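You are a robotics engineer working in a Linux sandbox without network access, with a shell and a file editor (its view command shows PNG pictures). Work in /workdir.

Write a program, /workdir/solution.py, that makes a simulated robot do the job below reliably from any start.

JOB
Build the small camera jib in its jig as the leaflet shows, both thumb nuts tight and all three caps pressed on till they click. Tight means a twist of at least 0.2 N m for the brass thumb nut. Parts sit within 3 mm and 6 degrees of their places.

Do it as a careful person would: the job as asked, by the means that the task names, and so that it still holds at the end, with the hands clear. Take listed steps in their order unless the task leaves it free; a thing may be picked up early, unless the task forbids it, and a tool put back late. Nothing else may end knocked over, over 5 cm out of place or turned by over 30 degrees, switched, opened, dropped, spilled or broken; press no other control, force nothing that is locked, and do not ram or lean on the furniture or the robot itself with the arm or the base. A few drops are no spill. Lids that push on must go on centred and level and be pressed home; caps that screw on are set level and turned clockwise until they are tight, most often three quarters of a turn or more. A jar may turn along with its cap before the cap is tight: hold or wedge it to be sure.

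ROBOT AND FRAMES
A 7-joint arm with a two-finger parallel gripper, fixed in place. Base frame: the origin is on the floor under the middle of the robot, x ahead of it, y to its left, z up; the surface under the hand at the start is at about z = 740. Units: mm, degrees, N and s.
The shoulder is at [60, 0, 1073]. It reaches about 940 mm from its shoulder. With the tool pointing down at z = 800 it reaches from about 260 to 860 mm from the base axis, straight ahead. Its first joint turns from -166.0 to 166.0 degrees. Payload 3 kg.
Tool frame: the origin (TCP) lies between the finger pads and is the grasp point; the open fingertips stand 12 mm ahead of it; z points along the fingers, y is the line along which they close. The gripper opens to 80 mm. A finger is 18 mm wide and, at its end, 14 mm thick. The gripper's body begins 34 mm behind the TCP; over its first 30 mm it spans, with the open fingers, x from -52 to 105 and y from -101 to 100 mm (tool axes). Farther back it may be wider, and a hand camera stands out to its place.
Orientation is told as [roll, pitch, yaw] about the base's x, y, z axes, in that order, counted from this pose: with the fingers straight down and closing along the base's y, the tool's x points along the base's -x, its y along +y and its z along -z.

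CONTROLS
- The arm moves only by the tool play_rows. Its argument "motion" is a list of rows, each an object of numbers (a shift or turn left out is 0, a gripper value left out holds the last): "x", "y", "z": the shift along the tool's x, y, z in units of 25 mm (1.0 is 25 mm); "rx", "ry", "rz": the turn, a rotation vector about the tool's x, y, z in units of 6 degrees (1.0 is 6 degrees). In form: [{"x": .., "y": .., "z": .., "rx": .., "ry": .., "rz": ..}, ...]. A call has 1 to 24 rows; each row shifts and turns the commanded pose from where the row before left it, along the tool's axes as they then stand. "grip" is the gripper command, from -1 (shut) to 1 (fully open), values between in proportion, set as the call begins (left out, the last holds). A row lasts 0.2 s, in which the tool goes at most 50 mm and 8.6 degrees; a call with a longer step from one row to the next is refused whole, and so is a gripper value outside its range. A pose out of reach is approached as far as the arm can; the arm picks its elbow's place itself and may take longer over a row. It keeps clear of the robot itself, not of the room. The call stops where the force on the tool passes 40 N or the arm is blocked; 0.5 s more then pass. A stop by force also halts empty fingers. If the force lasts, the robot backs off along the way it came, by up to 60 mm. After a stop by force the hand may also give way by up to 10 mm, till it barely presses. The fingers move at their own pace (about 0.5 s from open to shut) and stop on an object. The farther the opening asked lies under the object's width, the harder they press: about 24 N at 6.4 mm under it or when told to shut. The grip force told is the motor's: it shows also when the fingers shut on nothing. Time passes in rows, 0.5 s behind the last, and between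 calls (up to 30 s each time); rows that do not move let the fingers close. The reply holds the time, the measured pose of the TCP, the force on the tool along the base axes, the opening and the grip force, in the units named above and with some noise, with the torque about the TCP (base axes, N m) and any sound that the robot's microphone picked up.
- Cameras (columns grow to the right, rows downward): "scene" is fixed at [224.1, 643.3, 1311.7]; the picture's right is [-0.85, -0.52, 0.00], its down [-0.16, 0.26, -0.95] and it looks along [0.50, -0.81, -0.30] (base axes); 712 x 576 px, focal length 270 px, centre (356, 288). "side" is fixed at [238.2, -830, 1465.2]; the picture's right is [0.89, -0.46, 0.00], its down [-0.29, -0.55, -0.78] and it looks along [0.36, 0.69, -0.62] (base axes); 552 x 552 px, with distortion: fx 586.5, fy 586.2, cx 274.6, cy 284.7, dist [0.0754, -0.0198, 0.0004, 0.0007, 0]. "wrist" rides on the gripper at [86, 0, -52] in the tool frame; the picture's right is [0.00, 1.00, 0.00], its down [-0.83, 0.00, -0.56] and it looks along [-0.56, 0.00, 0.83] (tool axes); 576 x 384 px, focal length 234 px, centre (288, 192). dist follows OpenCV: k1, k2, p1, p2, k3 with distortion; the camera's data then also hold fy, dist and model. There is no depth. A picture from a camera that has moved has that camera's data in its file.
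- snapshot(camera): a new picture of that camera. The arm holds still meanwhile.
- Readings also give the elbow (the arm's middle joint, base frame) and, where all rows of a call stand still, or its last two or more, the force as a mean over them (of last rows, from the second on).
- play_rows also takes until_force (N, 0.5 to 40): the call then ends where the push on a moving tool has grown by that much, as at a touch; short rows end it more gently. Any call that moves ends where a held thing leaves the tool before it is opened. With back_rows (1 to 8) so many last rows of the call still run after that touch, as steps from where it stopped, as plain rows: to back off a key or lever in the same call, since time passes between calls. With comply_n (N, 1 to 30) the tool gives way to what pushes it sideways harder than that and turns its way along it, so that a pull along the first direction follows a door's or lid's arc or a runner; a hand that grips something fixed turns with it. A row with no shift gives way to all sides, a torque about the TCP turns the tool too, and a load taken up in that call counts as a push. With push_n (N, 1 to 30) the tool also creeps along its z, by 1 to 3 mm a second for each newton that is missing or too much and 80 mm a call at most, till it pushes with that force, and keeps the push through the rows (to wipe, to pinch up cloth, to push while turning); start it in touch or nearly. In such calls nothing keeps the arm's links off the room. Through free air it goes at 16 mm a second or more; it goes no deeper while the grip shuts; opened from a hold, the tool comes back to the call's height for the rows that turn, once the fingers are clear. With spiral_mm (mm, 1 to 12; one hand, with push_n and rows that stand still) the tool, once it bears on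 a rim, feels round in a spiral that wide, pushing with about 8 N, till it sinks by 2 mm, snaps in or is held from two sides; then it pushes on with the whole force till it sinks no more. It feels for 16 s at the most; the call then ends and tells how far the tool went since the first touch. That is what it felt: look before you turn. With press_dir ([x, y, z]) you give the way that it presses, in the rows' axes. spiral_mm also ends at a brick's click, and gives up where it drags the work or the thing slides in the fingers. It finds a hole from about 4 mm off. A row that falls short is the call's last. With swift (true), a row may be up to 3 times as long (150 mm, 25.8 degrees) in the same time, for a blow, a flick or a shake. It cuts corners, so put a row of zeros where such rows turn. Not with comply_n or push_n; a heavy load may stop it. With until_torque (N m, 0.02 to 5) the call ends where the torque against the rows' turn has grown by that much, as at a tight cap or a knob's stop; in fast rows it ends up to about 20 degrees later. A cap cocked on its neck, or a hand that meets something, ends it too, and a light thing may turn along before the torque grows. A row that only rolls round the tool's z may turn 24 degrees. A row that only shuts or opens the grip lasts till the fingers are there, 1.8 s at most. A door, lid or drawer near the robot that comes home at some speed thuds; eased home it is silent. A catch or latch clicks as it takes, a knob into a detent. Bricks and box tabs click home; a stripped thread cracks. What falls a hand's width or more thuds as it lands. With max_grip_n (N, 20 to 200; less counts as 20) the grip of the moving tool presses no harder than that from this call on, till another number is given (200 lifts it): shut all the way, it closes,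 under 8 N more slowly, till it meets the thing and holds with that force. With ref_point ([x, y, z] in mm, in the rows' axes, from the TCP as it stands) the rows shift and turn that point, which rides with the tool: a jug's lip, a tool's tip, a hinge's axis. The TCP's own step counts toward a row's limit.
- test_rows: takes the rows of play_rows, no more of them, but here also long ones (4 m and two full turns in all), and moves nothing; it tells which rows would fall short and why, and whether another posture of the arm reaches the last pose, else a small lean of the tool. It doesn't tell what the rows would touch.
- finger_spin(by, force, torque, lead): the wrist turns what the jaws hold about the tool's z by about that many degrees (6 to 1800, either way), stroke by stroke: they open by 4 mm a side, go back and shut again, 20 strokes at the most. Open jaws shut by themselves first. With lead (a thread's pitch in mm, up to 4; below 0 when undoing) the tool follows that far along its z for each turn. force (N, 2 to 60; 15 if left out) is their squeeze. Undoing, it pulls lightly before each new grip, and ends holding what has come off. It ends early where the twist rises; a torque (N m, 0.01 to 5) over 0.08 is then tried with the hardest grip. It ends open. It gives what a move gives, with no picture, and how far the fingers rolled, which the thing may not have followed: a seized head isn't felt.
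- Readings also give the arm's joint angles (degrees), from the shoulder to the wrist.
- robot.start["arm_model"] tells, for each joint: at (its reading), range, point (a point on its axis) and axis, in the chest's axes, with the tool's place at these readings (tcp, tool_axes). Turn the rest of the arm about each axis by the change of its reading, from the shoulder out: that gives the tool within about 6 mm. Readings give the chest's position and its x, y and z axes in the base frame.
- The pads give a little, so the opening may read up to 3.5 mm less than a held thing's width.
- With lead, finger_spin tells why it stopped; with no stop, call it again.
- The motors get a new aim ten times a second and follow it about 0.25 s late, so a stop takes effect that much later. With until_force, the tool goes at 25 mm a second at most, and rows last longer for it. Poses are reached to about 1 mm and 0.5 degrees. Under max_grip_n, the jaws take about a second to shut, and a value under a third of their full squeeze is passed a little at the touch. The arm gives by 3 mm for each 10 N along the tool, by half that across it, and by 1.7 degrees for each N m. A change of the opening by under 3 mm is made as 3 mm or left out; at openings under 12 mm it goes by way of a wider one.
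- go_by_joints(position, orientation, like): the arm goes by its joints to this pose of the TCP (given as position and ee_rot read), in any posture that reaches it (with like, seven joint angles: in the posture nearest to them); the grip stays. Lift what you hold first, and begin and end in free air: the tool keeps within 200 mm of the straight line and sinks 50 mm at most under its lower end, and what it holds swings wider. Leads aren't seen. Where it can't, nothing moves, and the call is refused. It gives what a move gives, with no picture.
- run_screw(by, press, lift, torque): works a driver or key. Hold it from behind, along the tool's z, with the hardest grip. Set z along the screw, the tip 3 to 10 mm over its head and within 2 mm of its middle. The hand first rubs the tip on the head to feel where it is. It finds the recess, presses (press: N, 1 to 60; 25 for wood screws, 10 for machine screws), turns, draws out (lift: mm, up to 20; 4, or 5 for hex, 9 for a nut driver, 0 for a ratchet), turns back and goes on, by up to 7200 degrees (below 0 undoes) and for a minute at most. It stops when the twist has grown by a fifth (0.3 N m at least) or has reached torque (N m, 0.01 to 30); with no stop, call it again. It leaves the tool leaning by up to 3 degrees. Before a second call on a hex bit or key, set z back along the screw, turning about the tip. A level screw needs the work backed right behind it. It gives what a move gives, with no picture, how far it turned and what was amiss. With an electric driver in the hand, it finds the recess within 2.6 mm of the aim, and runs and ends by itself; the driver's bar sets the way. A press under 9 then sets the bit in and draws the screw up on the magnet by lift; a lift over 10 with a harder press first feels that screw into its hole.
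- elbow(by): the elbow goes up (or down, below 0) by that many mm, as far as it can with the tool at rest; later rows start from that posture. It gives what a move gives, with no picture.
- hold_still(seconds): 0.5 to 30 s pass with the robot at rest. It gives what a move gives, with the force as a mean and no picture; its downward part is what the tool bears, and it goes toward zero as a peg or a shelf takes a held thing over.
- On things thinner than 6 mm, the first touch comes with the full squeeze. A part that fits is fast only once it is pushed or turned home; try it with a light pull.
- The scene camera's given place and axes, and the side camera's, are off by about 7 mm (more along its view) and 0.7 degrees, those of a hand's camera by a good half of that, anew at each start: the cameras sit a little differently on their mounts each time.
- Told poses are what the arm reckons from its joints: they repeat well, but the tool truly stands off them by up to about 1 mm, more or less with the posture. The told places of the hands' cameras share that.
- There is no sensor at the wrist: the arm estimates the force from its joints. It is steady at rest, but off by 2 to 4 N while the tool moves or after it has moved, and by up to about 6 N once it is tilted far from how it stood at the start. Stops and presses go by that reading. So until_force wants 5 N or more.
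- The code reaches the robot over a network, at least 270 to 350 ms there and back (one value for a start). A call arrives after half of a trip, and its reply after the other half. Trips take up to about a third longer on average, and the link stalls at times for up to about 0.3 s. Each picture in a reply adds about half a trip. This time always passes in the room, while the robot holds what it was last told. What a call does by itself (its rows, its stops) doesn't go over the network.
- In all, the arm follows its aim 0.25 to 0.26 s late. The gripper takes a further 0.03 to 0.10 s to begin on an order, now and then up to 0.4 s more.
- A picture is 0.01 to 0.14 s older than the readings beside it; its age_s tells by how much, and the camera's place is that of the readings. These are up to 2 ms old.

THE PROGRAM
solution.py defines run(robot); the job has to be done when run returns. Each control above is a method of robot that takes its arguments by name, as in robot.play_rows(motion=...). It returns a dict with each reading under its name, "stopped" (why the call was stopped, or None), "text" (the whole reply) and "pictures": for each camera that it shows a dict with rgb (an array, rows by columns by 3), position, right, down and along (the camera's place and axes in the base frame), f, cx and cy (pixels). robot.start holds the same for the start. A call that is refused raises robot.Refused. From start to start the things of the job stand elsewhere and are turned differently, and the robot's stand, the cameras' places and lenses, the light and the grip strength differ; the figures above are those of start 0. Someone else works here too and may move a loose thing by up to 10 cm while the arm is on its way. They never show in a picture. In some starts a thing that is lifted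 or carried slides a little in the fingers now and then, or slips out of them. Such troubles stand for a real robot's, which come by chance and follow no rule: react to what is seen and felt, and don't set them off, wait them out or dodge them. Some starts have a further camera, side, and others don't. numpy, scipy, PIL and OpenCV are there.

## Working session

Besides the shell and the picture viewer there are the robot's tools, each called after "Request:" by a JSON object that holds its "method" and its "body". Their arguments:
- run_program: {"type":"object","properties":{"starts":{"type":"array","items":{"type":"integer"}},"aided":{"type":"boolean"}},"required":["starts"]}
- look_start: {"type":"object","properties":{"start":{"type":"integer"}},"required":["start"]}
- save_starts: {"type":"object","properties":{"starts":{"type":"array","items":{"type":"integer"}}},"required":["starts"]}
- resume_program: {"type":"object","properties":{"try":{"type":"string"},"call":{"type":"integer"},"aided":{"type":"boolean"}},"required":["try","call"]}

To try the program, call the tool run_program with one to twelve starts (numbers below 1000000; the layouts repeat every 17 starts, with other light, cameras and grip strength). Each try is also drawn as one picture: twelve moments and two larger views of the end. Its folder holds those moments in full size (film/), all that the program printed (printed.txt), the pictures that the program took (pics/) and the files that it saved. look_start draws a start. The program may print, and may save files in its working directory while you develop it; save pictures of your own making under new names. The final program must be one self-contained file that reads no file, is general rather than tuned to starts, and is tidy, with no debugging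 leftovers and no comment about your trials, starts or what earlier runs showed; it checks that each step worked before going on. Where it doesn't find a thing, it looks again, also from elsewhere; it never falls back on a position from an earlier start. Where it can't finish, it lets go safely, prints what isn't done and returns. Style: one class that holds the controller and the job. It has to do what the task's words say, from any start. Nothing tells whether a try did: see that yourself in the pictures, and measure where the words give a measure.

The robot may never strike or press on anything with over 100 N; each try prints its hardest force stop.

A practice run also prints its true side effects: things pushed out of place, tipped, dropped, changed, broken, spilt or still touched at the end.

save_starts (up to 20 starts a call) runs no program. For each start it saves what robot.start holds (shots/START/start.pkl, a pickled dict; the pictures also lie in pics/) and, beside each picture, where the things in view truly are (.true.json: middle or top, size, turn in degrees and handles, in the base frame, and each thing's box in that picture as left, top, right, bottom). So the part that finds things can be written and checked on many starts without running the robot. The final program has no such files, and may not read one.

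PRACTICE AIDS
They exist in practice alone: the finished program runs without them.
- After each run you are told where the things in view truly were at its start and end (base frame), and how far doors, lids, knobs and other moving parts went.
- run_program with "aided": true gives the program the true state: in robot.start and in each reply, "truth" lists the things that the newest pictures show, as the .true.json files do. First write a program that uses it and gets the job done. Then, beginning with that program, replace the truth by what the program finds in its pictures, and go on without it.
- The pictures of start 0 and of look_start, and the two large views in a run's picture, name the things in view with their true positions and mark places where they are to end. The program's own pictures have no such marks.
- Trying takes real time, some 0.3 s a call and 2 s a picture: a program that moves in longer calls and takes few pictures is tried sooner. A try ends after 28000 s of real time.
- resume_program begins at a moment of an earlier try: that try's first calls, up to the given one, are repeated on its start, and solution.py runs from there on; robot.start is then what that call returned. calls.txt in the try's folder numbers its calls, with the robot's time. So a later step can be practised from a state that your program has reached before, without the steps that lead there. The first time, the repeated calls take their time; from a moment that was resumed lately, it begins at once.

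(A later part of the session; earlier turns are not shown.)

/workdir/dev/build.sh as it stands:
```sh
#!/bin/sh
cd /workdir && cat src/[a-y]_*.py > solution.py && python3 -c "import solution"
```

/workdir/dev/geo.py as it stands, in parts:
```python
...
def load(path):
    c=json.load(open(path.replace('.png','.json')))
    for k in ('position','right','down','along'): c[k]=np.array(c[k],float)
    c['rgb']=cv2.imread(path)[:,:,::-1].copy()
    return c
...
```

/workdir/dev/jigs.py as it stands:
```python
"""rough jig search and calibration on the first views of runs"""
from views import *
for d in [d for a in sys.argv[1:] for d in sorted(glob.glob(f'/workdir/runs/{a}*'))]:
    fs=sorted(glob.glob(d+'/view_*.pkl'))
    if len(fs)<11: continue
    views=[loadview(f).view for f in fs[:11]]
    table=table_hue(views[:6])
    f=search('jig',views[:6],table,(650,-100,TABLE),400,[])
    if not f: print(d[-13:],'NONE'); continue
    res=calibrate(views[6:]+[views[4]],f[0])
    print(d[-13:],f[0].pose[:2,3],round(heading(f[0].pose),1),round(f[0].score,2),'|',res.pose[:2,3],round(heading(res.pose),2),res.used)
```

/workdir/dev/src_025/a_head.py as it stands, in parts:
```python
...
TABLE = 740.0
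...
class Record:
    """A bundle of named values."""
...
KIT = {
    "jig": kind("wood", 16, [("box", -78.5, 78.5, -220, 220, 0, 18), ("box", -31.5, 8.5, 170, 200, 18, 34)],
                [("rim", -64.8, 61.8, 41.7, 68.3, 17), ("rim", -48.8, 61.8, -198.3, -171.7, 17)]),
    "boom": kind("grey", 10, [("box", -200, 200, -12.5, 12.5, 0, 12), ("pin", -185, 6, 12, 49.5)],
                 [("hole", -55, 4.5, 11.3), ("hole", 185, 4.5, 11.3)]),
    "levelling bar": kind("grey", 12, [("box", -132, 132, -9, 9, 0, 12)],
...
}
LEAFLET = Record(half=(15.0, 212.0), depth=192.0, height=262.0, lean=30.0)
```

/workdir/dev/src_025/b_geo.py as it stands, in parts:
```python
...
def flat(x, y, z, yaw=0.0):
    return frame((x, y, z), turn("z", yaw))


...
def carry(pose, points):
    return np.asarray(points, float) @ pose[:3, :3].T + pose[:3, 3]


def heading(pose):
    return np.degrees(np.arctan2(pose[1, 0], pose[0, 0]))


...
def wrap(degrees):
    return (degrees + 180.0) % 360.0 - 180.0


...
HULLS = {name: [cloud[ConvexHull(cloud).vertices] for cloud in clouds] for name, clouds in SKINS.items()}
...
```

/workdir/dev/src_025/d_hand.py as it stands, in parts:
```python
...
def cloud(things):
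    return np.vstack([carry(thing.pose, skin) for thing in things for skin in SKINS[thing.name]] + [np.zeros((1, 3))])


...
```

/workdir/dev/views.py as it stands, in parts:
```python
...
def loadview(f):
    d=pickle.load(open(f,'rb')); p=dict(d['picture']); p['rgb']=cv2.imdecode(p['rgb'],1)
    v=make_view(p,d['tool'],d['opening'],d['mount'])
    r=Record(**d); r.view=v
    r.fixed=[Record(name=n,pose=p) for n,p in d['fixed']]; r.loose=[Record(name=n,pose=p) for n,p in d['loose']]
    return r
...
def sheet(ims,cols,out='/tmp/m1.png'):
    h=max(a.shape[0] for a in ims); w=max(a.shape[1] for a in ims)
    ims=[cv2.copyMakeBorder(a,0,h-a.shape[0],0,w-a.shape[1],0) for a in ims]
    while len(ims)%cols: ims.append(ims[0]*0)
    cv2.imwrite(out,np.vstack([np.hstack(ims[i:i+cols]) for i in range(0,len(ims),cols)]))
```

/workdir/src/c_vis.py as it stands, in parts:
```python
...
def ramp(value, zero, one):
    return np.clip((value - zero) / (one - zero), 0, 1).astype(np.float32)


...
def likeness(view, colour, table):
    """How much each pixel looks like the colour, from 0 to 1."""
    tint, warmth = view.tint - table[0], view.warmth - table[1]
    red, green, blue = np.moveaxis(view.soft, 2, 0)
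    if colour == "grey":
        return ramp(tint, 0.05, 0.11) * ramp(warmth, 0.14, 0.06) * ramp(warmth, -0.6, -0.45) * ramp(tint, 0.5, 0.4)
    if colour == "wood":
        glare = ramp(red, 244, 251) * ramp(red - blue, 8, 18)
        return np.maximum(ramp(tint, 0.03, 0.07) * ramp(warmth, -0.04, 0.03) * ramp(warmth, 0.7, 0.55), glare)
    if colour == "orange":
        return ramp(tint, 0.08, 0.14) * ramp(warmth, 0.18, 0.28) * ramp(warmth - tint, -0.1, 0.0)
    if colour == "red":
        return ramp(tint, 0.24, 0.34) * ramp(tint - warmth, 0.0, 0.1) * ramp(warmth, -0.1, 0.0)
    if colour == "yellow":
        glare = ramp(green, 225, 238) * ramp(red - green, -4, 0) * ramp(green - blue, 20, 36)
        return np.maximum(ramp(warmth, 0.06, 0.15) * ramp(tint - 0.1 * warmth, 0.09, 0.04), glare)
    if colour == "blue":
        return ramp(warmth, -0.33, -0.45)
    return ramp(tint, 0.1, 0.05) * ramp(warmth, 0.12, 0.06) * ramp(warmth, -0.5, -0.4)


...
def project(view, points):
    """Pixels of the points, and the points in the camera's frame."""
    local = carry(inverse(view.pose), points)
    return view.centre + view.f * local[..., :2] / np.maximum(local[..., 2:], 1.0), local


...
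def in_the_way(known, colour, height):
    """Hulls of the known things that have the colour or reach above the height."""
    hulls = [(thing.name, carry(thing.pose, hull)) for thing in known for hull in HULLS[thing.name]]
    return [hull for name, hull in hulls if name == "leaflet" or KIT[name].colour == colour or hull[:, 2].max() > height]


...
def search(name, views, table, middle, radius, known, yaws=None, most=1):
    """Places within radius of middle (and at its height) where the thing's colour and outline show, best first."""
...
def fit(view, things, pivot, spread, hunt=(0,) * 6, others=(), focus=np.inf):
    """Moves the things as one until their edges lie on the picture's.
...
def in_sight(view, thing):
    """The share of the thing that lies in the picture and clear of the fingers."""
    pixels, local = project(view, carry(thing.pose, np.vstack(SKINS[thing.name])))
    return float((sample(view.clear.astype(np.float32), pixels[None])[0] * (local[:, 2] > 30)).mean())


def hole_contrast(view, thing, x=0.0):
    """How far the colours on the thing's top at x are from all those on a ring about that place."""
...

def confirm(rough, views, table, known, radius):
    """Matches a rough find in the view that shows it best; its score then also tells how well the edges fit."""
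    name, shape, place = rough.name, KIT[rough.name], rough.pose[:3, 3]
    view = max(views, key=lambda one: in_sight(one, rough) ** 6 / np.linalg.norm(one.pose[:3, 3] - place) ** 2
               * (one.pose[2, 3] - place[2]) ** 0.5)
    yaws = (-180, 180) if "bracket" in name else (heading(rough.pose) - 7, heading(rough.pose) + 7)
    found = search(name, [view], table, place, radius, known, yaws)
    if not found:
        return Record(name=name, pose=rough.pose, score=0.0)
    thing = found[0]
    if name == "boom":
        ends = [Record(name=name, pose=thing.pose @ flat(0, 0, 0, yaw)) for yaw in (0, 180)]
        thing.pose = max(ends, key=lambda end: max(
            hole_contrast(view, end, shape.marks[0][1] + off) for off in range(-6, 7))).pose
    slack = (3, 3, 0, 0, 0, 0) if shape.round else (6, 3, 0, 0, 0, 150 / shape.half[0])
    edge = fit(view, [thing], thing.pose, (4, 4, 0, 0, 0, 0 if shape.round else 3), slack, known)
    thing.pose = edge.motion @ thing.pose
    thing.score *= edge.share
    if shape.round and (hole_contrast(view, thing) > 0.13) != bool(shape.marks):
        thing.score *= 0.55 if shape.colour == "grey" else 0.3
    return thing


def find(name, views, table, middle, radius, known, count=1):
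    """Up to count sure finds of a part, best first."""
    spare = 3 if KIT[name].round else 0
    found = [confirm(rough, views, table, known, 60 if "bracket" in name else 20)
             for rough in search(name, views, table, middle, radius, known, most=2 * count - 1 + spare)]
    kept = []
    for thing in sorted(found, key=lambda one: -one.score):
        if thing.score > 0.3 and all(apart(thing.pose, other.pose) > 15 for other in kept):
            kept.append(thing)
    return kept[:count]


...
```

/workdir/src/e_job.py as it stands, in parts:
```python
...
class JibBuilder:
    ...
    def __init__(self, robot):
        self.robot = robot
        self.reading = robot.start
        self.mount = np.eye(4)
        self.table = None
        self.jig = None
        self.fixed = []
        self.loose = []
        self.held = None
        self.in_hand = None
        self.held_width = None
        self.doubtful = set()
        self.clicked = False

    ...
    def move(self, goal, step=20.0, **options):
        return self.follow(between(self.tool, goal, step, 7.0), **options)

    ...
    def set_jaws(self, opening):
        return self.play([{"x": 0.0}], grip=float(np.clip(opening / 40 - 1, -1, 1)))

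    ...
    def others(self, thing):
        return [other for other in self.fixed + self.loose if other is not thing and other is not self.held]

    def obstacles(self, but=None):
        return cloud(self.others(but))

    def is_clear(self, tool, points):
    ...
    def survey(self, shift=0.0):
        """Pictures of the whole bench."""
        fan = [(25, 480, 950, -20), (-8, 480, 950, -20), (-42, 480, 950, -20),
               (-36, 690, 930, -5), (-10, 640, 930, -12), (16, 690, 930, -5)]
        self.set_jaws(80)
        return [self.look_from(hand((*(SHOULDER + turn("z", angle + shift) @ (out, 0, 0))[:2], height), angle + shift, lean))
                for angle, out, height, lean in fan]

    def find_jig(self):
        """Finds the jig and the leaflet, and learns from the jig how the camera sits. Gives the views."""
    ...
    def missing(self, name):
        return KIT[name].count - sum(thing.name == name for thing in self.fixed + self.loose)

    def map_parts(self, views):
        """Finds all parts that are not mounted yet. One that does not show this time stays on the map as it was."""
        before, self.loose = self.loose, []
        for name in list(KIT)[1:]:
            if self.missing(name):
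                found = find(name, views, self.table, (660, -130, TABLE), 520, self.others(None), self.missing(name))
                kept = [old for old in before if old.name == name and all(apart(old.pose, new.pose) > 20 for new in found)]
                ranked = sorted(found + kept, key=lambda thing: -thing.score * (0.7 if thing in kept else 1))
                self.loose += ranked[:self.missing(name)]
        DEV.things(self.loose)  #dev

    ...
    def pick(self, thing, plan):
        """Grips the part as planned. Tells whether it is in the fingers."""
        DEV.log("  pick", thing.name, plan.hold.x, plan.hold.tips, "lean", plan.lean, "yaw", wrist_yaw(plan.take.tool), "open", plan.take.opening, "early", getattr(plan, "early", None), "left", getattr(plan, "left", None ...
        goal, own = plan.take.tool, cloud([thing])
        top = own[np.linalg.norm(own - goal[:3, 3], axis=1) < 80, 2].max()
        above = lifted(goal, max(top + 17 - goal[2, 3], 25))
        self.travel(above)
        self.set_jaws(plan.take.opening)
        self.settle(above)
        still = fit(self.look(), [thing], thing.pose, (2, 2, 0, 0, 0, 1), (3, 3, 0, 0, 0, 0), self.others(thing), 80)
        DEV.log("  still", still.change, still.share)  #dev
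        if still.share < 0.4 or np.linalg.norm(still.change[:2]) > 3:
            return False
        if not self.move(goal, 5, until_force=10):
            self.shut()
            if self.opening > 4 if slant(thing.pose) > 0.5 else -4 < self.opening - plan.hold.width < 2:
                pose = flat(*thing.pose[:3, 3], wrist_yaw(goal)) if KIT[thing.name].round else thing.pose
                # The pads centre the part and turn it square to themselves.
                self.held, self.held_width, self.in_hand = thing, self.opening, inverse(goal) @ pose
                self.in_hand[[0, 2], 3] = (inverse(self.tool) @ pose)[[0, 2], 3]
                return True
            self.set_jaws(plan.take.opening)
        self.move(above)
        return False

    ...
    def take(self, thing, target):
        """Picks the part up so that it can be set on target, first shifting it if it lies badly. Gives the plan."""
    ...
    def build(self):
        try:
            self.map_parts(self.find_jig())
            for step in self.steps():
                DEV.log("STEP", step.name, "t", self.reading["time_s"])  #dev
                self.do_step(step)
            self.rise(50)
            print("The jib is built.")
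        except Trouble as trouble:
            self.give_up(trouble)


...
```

View /tmp/m1.png

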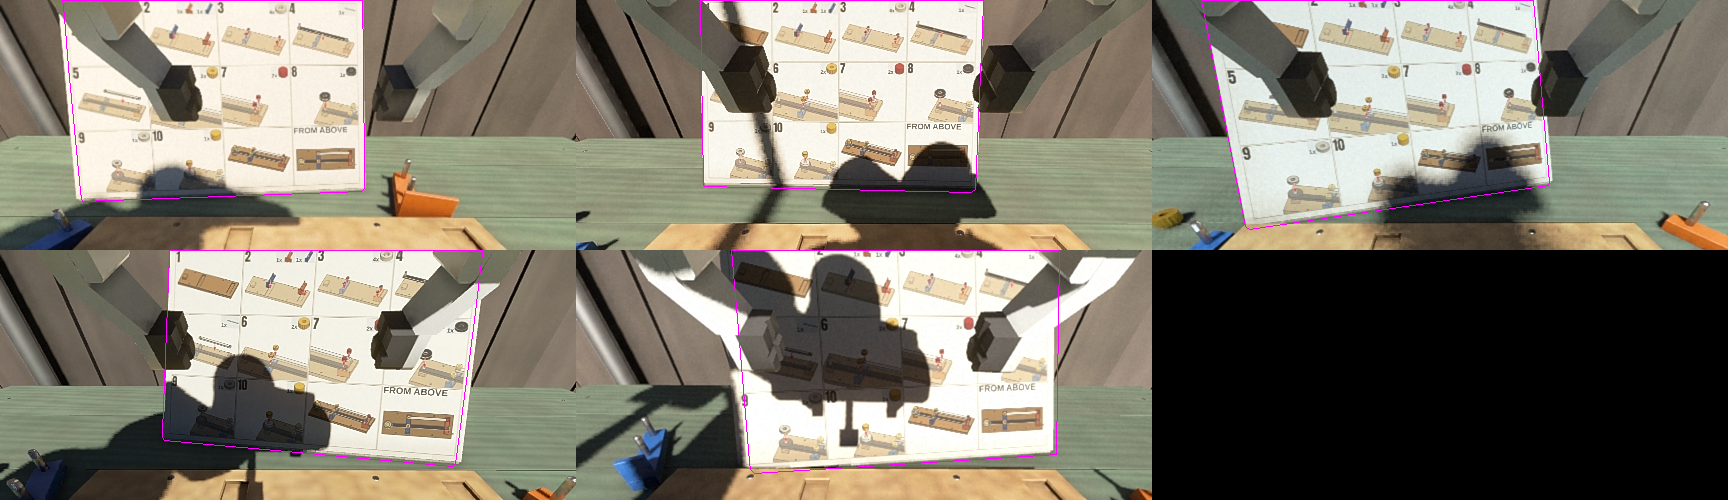

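```bash
cd /workdir; cat > /tmp/ed.py <<'E'
def sub(path, old, new):
    s=open(path).read(); assert s.count(old)==1,(path,old,s.count(old)); open(path,'w').write(s.replace(old,new))
V='src/c_vis.py'; J='src/e_job.py'
sub(V,'''    """Hulls of the known things that have the colour or reach above the height."""
    hulls = [(thing.name, carry(thing.pose, hull)) for thing in known for hull in HULLS[thing.name]]
''','''    """Hulls of the known things that have the colour or reach above the height; the leaflet's is made wider."""
    hulls = [(thing.name, carry(thing.pose, hull * (1, 1.08 if thing.name == "leaflet" else 1, 1)))
             for thing in known for hull in HULLS[thing.name]]
''')
sub(V,'''def confirm(rough, views, table, known, radius):
    """Matches a rough find in the view that shows it best; its score then also tells how well the edges fit."""
    name, shape, place = rough.name, KIT[rough.name], rough.pose[:3, 3]
    view = max(views, key=lambda one: in_sight(one, rough) ** 6 / np.linalg.norm(one.pose[:3, 3] - place) ** 2
               * (one.pose[2, 3] - place[2]) ** 0.5)
    yaws = (-180, 180) if "bracket" in name else (heading(rough.pose) - 7, heading(rough.pose) + 7)
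    found = search(name, [view], table, place, radius, known, yaws)
''','''def clarity(view, thing):
    """How well the view shows the thing: whole, near and from above."""
    way = view.pose[:3, 3] - thing.pose[:3, 3]
    return in_sight(view, thing) ** 6 * way[2] ** 0.5 / (way @ way)


def confirm(rough, view, table, known):
    """Matches a rough find in one view; its score then also tells how well the edges fit."""
    name, shape = rough.name, KIT[rough.name]
    radius, yaws = (60, (-180, 180)) if "bracket" in name else (20, (heading(rough.pose) - 7, heading(rough.pose) + 7))
    found = search(name, [view], table, rough.pose[:3, 3], radius, known, yaws)
''')
sub(V,'''    spare = 3 if KIT[name].round else 0
    found = [confirm(rough, views, table, known, 60 if "bracket" in name else 20)
             for rough in search(name, views, table, middle, radius, known, most=2 * count - 1 + spare)]
    kept = []
''','''    found, kept = [], []
    for rough in search(name, views, table, middle, radius, known, most=2 * count + 2 if KIT[name].round else 2):
        for view in sorted(views, key=lambda view: -clarity(view, rough))[:2]:
            found.append(confirm(rough, view, table, known))
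            if found[-1].score > 0.5:
                break
''')
sub(J,'''            self.map_parts(self.find_jig())
''','''            self.map_parts(self.find_jig())
            for shift in (8, -8):
                if any(self.missing(name) for name in PARTS):
                    self.map_parts(self.survey(shift))
''')
s=open(J).read().replace("list(KIT)[1:]","PARTS"); open(J,'w').write(s)
sub('src/a_head.py','LEAFLET = ','PARTS = list(KIT)[1:]\nLEAFLET = ')
E
python3 /tmp/ed.py; dev/build.sh; cat > dev/remap.py <<'E'
"""re-runs the first map of each run (11 views, and the 6 of the survey) against the truth"""
import sys; sys.path[:0]=['/workdir/dev']
from views import *
import json, multiprocessing
cv2.setNumThreads(1)
N={'jib boom':'boom','leveling bar':'levelling bar','brass thumb nut':'thumb nut'}
def truth(k):
    tr=[]
    for f in glob.glob(f'/workdir/shots/{k%17}/pics/*.true.json'):
        t=json.load(open(f)); t=t['things'] if isinstance(t,dict) else t
        for x in t:
            n=N.get(x['name'],x['name'])
            if n in KIT and n!='jig' and not any(a==n and np.hypot(*(p-x['centre'][:2]))<8 for a,p,_ in tr): tr.append((n,np.array(x['centre'][:2]),x['yaw']))
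    return tr
def one(d):
    fs=sorted(glob.glob(d+'/view_*.pkl'))
    if len(fs)<12: return ''
    R=[loadview(f) for f in fs[:12]]; r=R[11]; views=[x.view for x in R[:11]]
    if not r.fixed: return ''
    for v in views: v.pose=v.told@r.mount
    tr=truth(int(d.split('start')[1])); line=d.split('/')[-1]
    for vs in (views,views[:6]):
        loose=[]; junk=[(0,'')]; t0=time.time()
        for name in list(KIT)[1:]:
            f=find(name,vs,r.table,(660,-130,TABLE),520,r.fixed+loose,KIT[name].count)
            loose+=f
            junk+=[(t.score,name+str(t.pose[:2,3].round())) for t in find(name,vs,r.table,(660,-130,TABLE),520,r.fixed+loose,1)] if JUNK else []
        out=[]
        for n,p,yaw in tr:
            c=[t for t in loose if t.name==n and np.hypot(*(t.pose[:2,3]-p))<(25 if 'camera' in n else 14)]
            if not c: out.append(f'MISS {n} {p}')
            elif n=='boom' and abs(wrap(heading(c[0].pose)-yaw))>10: out.append('BOOM FLIPPED')
        line+=' | %d min %.2f %s'%(len(loose),*min((t.score,t.name) for t in loose))+(' junk %.2f %s'%max(junk) if max(junk)[0] else '')+' %.0fs '%(time.time()-t0)+' '.join(out)
    return line
JUNK='-j' in sys.argv
if __name__=='__main__':
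    for l in multiprocessing.Pool(2).imap(one,[d for a in sys.argv[1:] for d in sorted(glob.glob(f'/workdir/runs/{a}*'))]):
        if l: print(l,flush=True)
E
timeout 570 python3 dev/remap.py -j 021 022 023 026
```

```text
021_start17 | 15 min 0.67 camera bracket 29s  | 15 min 0.67 camera bracket 24s 
021_start18 | 15 min 0.50 levelling bar junk 0.39 post cap[858. 258.] 28s  | 15 min 0.62 camera bracket junk 0.39 boom[ 651. -119.] 23s 
021_start19 | 15 min 0.60 levelling bar junk 0.35 boom[ 630. -257.] 27s  | 15 min 0.59 levelling bar junk 0.34 boom[ 629. -258.] 24s 
021_start21 | 15 min 0.61 mast bracket 28s  | 15 min 0.61 camera bracket junk 0.33 pin cap[ 690. -395.] 23s 
021_start22 | 15 min 0.51 levelling bar junk 0.37 post cap[834. 270.] 29s  | 14 min 0.56 levelling bar junk 0.37 post cap[834. 270.] 25s MISS camera bracket [ 843. -439.]
021_start23 | 15 min 0.64 spacer 27s  | 15 min 0.64 spacer 25s 
022_start20 | 15 min 0.62 camera bracket 28s  | 15 min 0.65 levelling bar 22s 
022_start24 | 15 min 0.55 camera bracket 27s  | 15 min 0.52 levelling bar 22s 
022_start25 | 15 min 0.60 levelling bar junk 0.44 post cap[840. 244.] 27s  | 15 min 0.54 levelling bar junk 0.44 post cap[840. 244.] 23s 
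022_start26 | 15 min 0.50 levelling bar 27s  | 15 min 0.49 levelling bar 23s 
022_start27 | 15 min 0.64 camera bracket 29s  | 15 min 0.61 camera bracket 23s 
022_start28 | 15 min 0.58 post cap junk 0.30 large counterweight[475. 131.] 29s  | 15 min 0.58 post cap junk 0.35 boom[656. -93.] 24s 
022_start29 | 15 min 0.51 camera bracket 28s  | 15 min 0.51 camera bracket junk 0.45 post cap[861. 233.] 24s 
022_start30 | 15 min 0.59 camera bracket junk 0.40 post cap[874. 251.] 29s  | 14 min 0.62 levelling bar 25s MISS camera bracket [ 848. -434.]
022_start31 | 15 min 0.70 levelling bar junk 0.31 boom[635. -85.] 28s  | 15 min 0.55 mast bracket junk 0.32 spacer[ 580. -353.] 24s 
022_start32 | 15 min 0.53 levelling bar junk 0.39 post cap[817. 147.] 28s  | 15 min 0.45 levelling bar junk 0.39 post cap[817. 147.] 24s 
022_start33 | 15 min 0.50 levelling bar junk 0.52 post cap[769. 264.] 28s  | 15 min 0.52 levelling bar junk 0.52 post cap[769. 264.] 23s 
023_start34 | 15 min 0.58 camera bracket 27s  | 15 min 0.55 levelling bar 22s 
023_start35 | 15 min 0.57 camera bracket junk 0.31 post cap[864. 264.] 27s  | 15 min 0.58 spacer junk 0.48 boom[ 653. -118.] 25s 
023_start36 | 15 min 0.55 camera bracket junk 0.33 boom[ 631. -253.] 27s  | 15 min 0.56 camera bracket junk 0.30 boom[ 629. -269.] 26s 
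```

```bash
cd /workdir; cat > /tmp/ed.py <<'E'
def sub(path, old, new):
    s=open(path).read(); assert s.count(old)==1,(path,old,s.count(old)); open(path,'w').write(s.replace(old,new))
V='src/c_vis.py'; J='src/e_job.py'
sub(V,'''    found, kept = [], []
    for rough in search(name, views, table, middle, radius, known, most=2 * count + 2 if KIT[name].round else 2):
        for view in sorted(views, key=lambda view: -clarity(view, rough))[:2]:
            found.append(confirm(rough, view, table, known))
            if found[-1].score > 0.5:
                break
''','''    shape, found, kept = KIT[name], [], []
    for rough in search(name, views, table, middle, radius, known, most=2 * count + 2 if shape.round else 2):
        # Only the clearest view tells the nuts from the post cap.
        for view in sorted(views, key=lambda view: -clarity(view, rough))[:1 if shape.colour == "yellow" else 2]:
            found.append(confirm(rough, view, table, known))
            if found[-1].score > 0.5:
                break
        if not shape.round and found[-1].score > 0.4:
            break
''')
sub(J,'''            self.set_jaws(plan.take.opening)
        self.move(above)
        return False
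''','''            self.set_jaws(plan.take.opening)
        else:
            self.bumps += [carry(self.tool, (0, side * (self.opening / 2 + 7), 12)) for side in (1, -1)]
        self.move(above)
        return False
''')
sub(J,"        return cloud(self.others(but))\n","        return np.vstack([cloud(self.others(but)), *self.bumps])\n")
sub(J,"        self.loose = []\n        self.held = None\n","        self.loose = []\n        self.bumps = []\n        self.held = None\n")
sub(J,"        before, self.loose = self.loose, []\n","        before, self.loose, self.bumps = self.loose, [], []\n")
E
python3 /tmp/ed.py; dev/build.sh; timeout 570 python3 dev/remap.py 026 025 023_start37
```

```text
026_start38 | 15 min 0.59 camera bracket 16s  | 15 min 0.61 camera bracket 12s 
026_start40 | 15 min 0.56 levelling bar 14s  | 15 min 0.59 levelling bar 12s 
026_start41 | 14 min 0.38 post cap 18s MISS thumb nut [796. 263.] MISS post cap [622. 237.] | 14 min 0.38 post cap 16s MISS thumb nut [796. 263.] MISS post cap [622. 237.]
026_start42 | 15 min 0.63 large counterweight 15s  | 15 min 0.63 large counterweight 15s 
026_start43 | 15 min 0.47 levelling bar 14s  | 15 min 0.46 levelling bar 13s 
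025_start3 | 15 min 0.58 camera bracket 14s  | 15 min 0.65 small counterweight 13s 
025_start4 | 15 min 0.53 boom 15s  | 15 min 0.53 boom 13s 
023_start37 | 15 min 0.51 camera bracket 16s  | 15 min 0.47 levelling bar 13s 
```

```bash
cd /workdir; grep -E "^\[[0-9]+\] map" runs/026_start41/log.txt | grep -oE "^\[[0-9]+\]|post cap [^;]*|thumb nut [^;]*" | tr '\n' ' '; grep -E "seen (post|thumb)" runs/026_start41/log.txt; cat > /tmp/a.py <<'E'
from views import *
d='/workdir/runs/026_start41'
fs=sorted(glob.glob(d+'/view_*.pkl'))
R=[loadview(f) for f in fs[:12]]; r=R[11]; views=[x.view for x in R[:11]]
for v in views: v.pose=v.told@r.mount
known=r.fixed+[t for t in r.loose if KIT[t.name].colour!='yellow']
print(r.table)
for rough in search('post cap',views,r.table,(660,-130,TABLE),520,known,most=4):
    print(rough.pose[:2,3],round(rough.score,2))
    for v in sorted(views,key=lambda v:-clarity(v,rough))[:3]:
        t=confirm(rough,v,r.table,known); print('   ',views.index(v),round(t.score,2),t.pose[:2,3],round(hole_contrast(v,t),2))
ims=[]
for p in ((622,237),(796,263)):
  t=Record(name='post cap',pose=flat(*p,740))
  for v in sorted(views,key=lambda v:-clarity(v,t))[:4]:
    c=project(v,carry(t.pose,(0,0,14))[None])[0][0].round().astype(int)
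    print(p,views.index(v),v.soft[c[1],c[0]],v.tint[c[1],c[0]]-r.table[0],v.warmth[c[1],c[0]]-r.table[1])
    sl=np.s_[max(c[1]-25,0):c[1]+25,max(c[0]-25,0):c[0]+25]
    ims.append(cv2.resize(v.rgb[sl].astype('u1')[::-1,::-1,::-1],(200,200),interpolation=cv2.INTER_CUBIC))
    ims.append(cv2.resize(cv2.cvtColor((255*likeness(v,'yellow',r.table)[sl][::-1,::-1]).astype('u1'),cv2.COLOR_GRAY2BGR),(200,200)))
sheet(ims,8)
E
PYTHONPATH=$PYTHONPATH:dev python3 /tmp/a.py
```

```text
[23] post cap 798,264,740 -0 s0.38 thumb nut 846,205,740 -0 s0.77 [157] post cap 621,236,740 -0 s0.62 thumb nut 846,204,740 -0 s0.77 thumb nut 795,263,740 -0 s0.73 [234]   seen thumb nut [846.17 204.32 740.  ] -0.0 0.78 was [845.89 204.22 740.  ]
[249]   seen thumb nut [579.6   49.92 740.  ] -0.0 0.87 was [578.93  50.02 740.  ]
[440]   seen thumb nut [795.36 263.28 740.  ] -0.0 0.83 was [794.81 263.19 740.  ]
[717]   seen post cap [620.57 236.48 740.  ] -0.0 0.77 was [620.63 235.89 740.  ]
(-0.17347294092178345, 0.06934184581041336)
[799.5 266. ] 0.62
    5 0.38 [798.22 264.45] 0.08
    1 0.1 [792.93 265.64] 0.88
    6 0.13 [795.63 264.67] 0.71
[844.5 204.5] 0.58
    5 0.14 [844.35 202.71] 0.51
    7 0.15 [842.97 205.05] 0.95
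    4 0.11 [844.04 205.6 ] 0.94
[624. 230.] 0.31
    5 0.29 [620.61 236.24] 0.0
    0 0.51 [620.45 237.11] 0.0
    1 0.68 [619.98 237.03] 0.0
(622, 237) 5 [253.83 252.7  232.49] 0.13604905 0.0022633523
(622, 237) 0 [247.83 253.38 203.38] 0.046708316 0.10230545
(622, 237) 1 [253.31 253.39 211.85] 0.08492359 0.07934948
(622, 237) 6 [228.87 228.58 161.06] 0.0031600296 0.22026402
(796, 263) 5 [107.28  81.89  16.77] -0.26990843 1.1658555
(796, 263) 1 [185.87 151.27  60.64] -0.08677071 0.7548188
(796, 263) 6 [183.69 158.57  74.34] -0.06506449 0.6082269
(796, 263) 0 [166.78 131.25  48.01] -0.09560484 0.829766
```

View /tmp/m1.png

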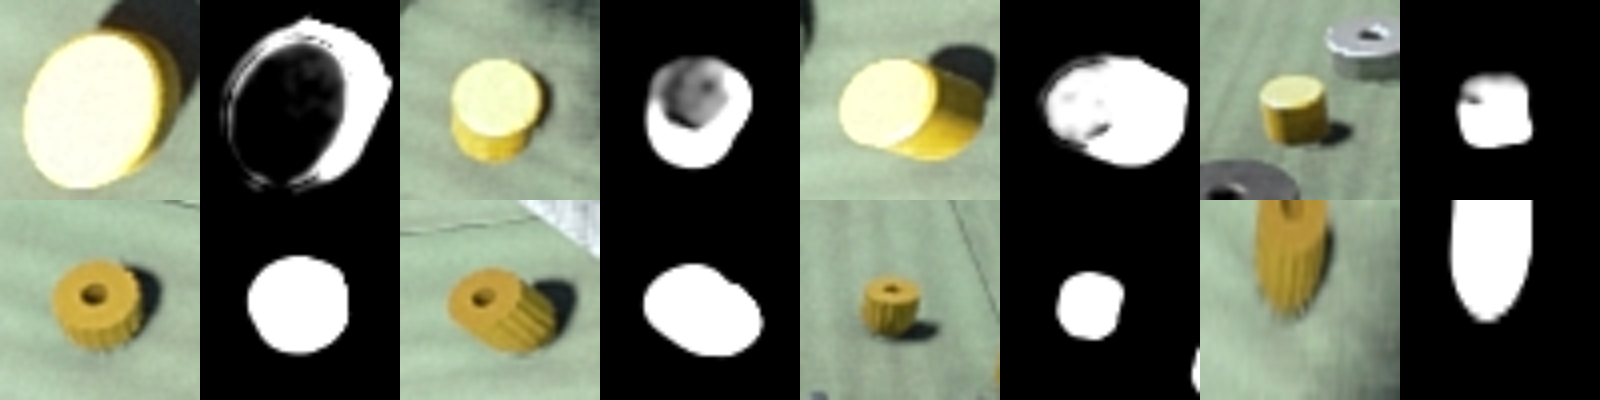

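```bash
cd /workdir; cat > /tmp/ed.py <<'E'
def sub(path, old, new):
    s=open(path).read(); assert s.count(old)==1,(path,old,s.count(old)); open(path,'w').write(s.replace(old,new))
V='src/c_vis.py'; J='src/e_job.py'
sub(V,"ramp(green, 225, 238) * ramp(red - green, -4, 0) * ramp(green - blue, 20, 36)","ramp(green, 225, 238) * ramp(red - green, -7, -3) * ramp(green - blue + 16 * ramp(green, 246, 251), 20, 36)")
sub(V,'''    if shape.round and (hole_contrast(view, thing) > 0.13) != bool(shape.marks):
        thing.score *= 0.55 if shape.colour == "grey" else 0.3
''','''    if shape.round:
        about = [Record(name=name, pose=thing.pose @ flat(x, y, 0)) for x, y in itertools.product((-2, 0, 2), repeat=2)]
        if any(hole_contrast(view, one) > 0.13 for one in about) != bool(shape.marks):
            thing.score *= 0.55 if shape.colour == "grey" else 0.3
''')
sub(V,'''        # Only the clearest view tells the nuts from the post cap.
''','')
sub(V,'''[:1 if shape.colour == "yellow" else 2]''','[:2]')
E
python3 /tmp/ed.py; dev/build.sh; cat > dev/yellow.py <<'E'
"""true and junk scores of the round coloured parts on the first maps"""
from views import *
import multiprocessing
from remap import truth
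def one(d):
    fs=sorted(glob.glob(d+'/view_*.pkl'))
    if len(fs)<12: return
    R=[loadview(f) for f in fs[:12]]; r=R[11]; views=[x.view for x in R[:11]]
    if not r.fixed: return
    for v in views: v.pose=v.told@r.mount
    tr=truth(int(d.split('start')[1])); line=d.split('/')[-1]
    known=r.fixed+[t for t in r.loose if not KIT[t.name].round or 'weight' in t.name]
    for vs in (views,views[:6]):
      for name in ('post cap','thumb nut','pin cap'):
        P=[p for n,p,_ in tr if n==name]
        F=find(name,vs,r.table,(660,-130,TABLE),520,known,KIT[name].count+1)
        good=[t for t in F if any(np.hypot(*(t.pose[:2,3]-p))<8 for p in P)]
        bad=[t for t in F if t not in good]
        line+=' | %.2f'%(min(t.score for t in good) if len(good)>=len(P) else 0)+(' junk %.2f %s'%(bad[0].score,[n for n,p,_ in tr if np.hypot(*(bad[0].pose[:2,3]-p))<12]) if bad else '')
    return line
if __name__=='__main__':
    for l in multiprocessing.Pool(2).imap(one,[d for a in sys.argv[1:] for d in sorted(glob.glob(f'/workdir/runs/{a}*'))]):
        if l: print(l,flush=True)
E
cd dev; timeout 570 python3 yellow.py 021 022 023 025 026
```

```text
021_start17 | 0.71 | 0.74 | 0.73 | 0.71 | 0.74 | 0.73
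021_start18 | 0.74 | 0.69 | 0.76 | 0.74 | 0.70 | 0.76
021_start19 | 0.80 | 0.77 | 0.81 | 0.80 | 0.77 | 0.81
021_start21 | 0.81 | 0.68 | 0.74 | 0.81 | 0.68 | 0.71
021_start22 | 0.64 | 0.75 | 0.73 | 0.64 | 0.75 | 0.78
021_start23 | 0.78 | 0.73 | 0.78 | 0.78 | 0.73 | 0.78
022_start20 | 0.68 | 0.74 | 0.85 | 0.68 | 0.74 | 0.85
022_start24 | 0.76 | 0.81 | 0.75 | 0.76 | 0.81 | 0.75
022_start25 | 0.77 junk 0.44 ['thumb nut'] | 0.69 | 0.73 | 0.77 junk 0.44 ['thumb nut'] | 0.69 | 0.73
022_start26 | 0.77 | 0.74 | 0.64 | 0.77 | 0.74 | 0.64
022_start27 | 0.74 | 0.74 | 0.72 | 0.74 | 0.74 | 0.72
022_start28 | 0.58 | 0.77 | 0.75 | 0.58 | 0.77 | 0.75
022_start29 | 0.77 | 0.71 | 0.67 | 0.77 junk 0.45 ['thumb nut'] | 0.71 | 0.67
022_start30 | 0.70 | 0.65 | 0.65 | 0.70 | 0.65 | 0.65
022_start31 | 0.75 | 0.81 | 0.82 | 0.75 | 0.81 | 0.82
022_start32 | 0.60 | 0.54 | 0.66 | 0.60 | 0.54 | 0.66
022_start33 | 0.77 | 0.68 | 0.66 | 0.77 | 0.68 | 0.66
023_start34 | 0.76 | 0.64 | 0.64 | 0.76 | 0.64 | 0.64
023_start35 | 0.75 junk 0.31 ['thumb nut'] | 0.69 | 0.75 | 0.75 | 0.69 | 0.75
023_start36 | 0.70 | 0.80 | 0.77 | 0.70 | 0.80 | 0.77
023_start37 | 0.58 | 0.64 | 0.67 | 0.58 | 0.64 | 0.67
025_start3 | 0.67 | 0.75 | 0.84 | 0.67 | 0.75 | 0.84
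025_start4 | 0.76 junk 0.45 ['thumb nut'] | 0.61 | 0.69 | 0.76 junk 0.44 ['thumb nut'] | 0.61 | 0.69
026_start38 | 0.79 | 0.80 | 0.75 | 0.79 | 0.81 | 0.74
026_start40 | 0.81 | 0.76 | 0.79 | 0.81 | 0.76 | 0.79
026_start41 | 0.75 | 0.74 | 0.72 | 0.75 | 0.74 | 0.72
026_start42 | 0.71 | 0.78 | 0.67 | 0.71 junk 0.34 ['thumb nut'] | 0.78 | 0.68
026_start43 | 0.84 | 0.71 | 0.74 | 0.84 | 0.70 | 0.74
```

```bash
cd /workdir; sed -i 's/-4 < self.opening - plan.hold.width < 2:/-4 < self.opening - plan.hold.width < 0.8:/' src/e_job.py; grep -n "plan.hold.width < " src/e_job.py; dev/build.sh; df -h /workdir | tail -1; du -sh runs
```

```text
310:            if self.opening > 4 if slant(thing.pose) > 0.5 else -4 < self.opening - plan.hold.width < 0.8:
/dev/vda        252G  6.0G   76G   8% /
3.6G	runs
```

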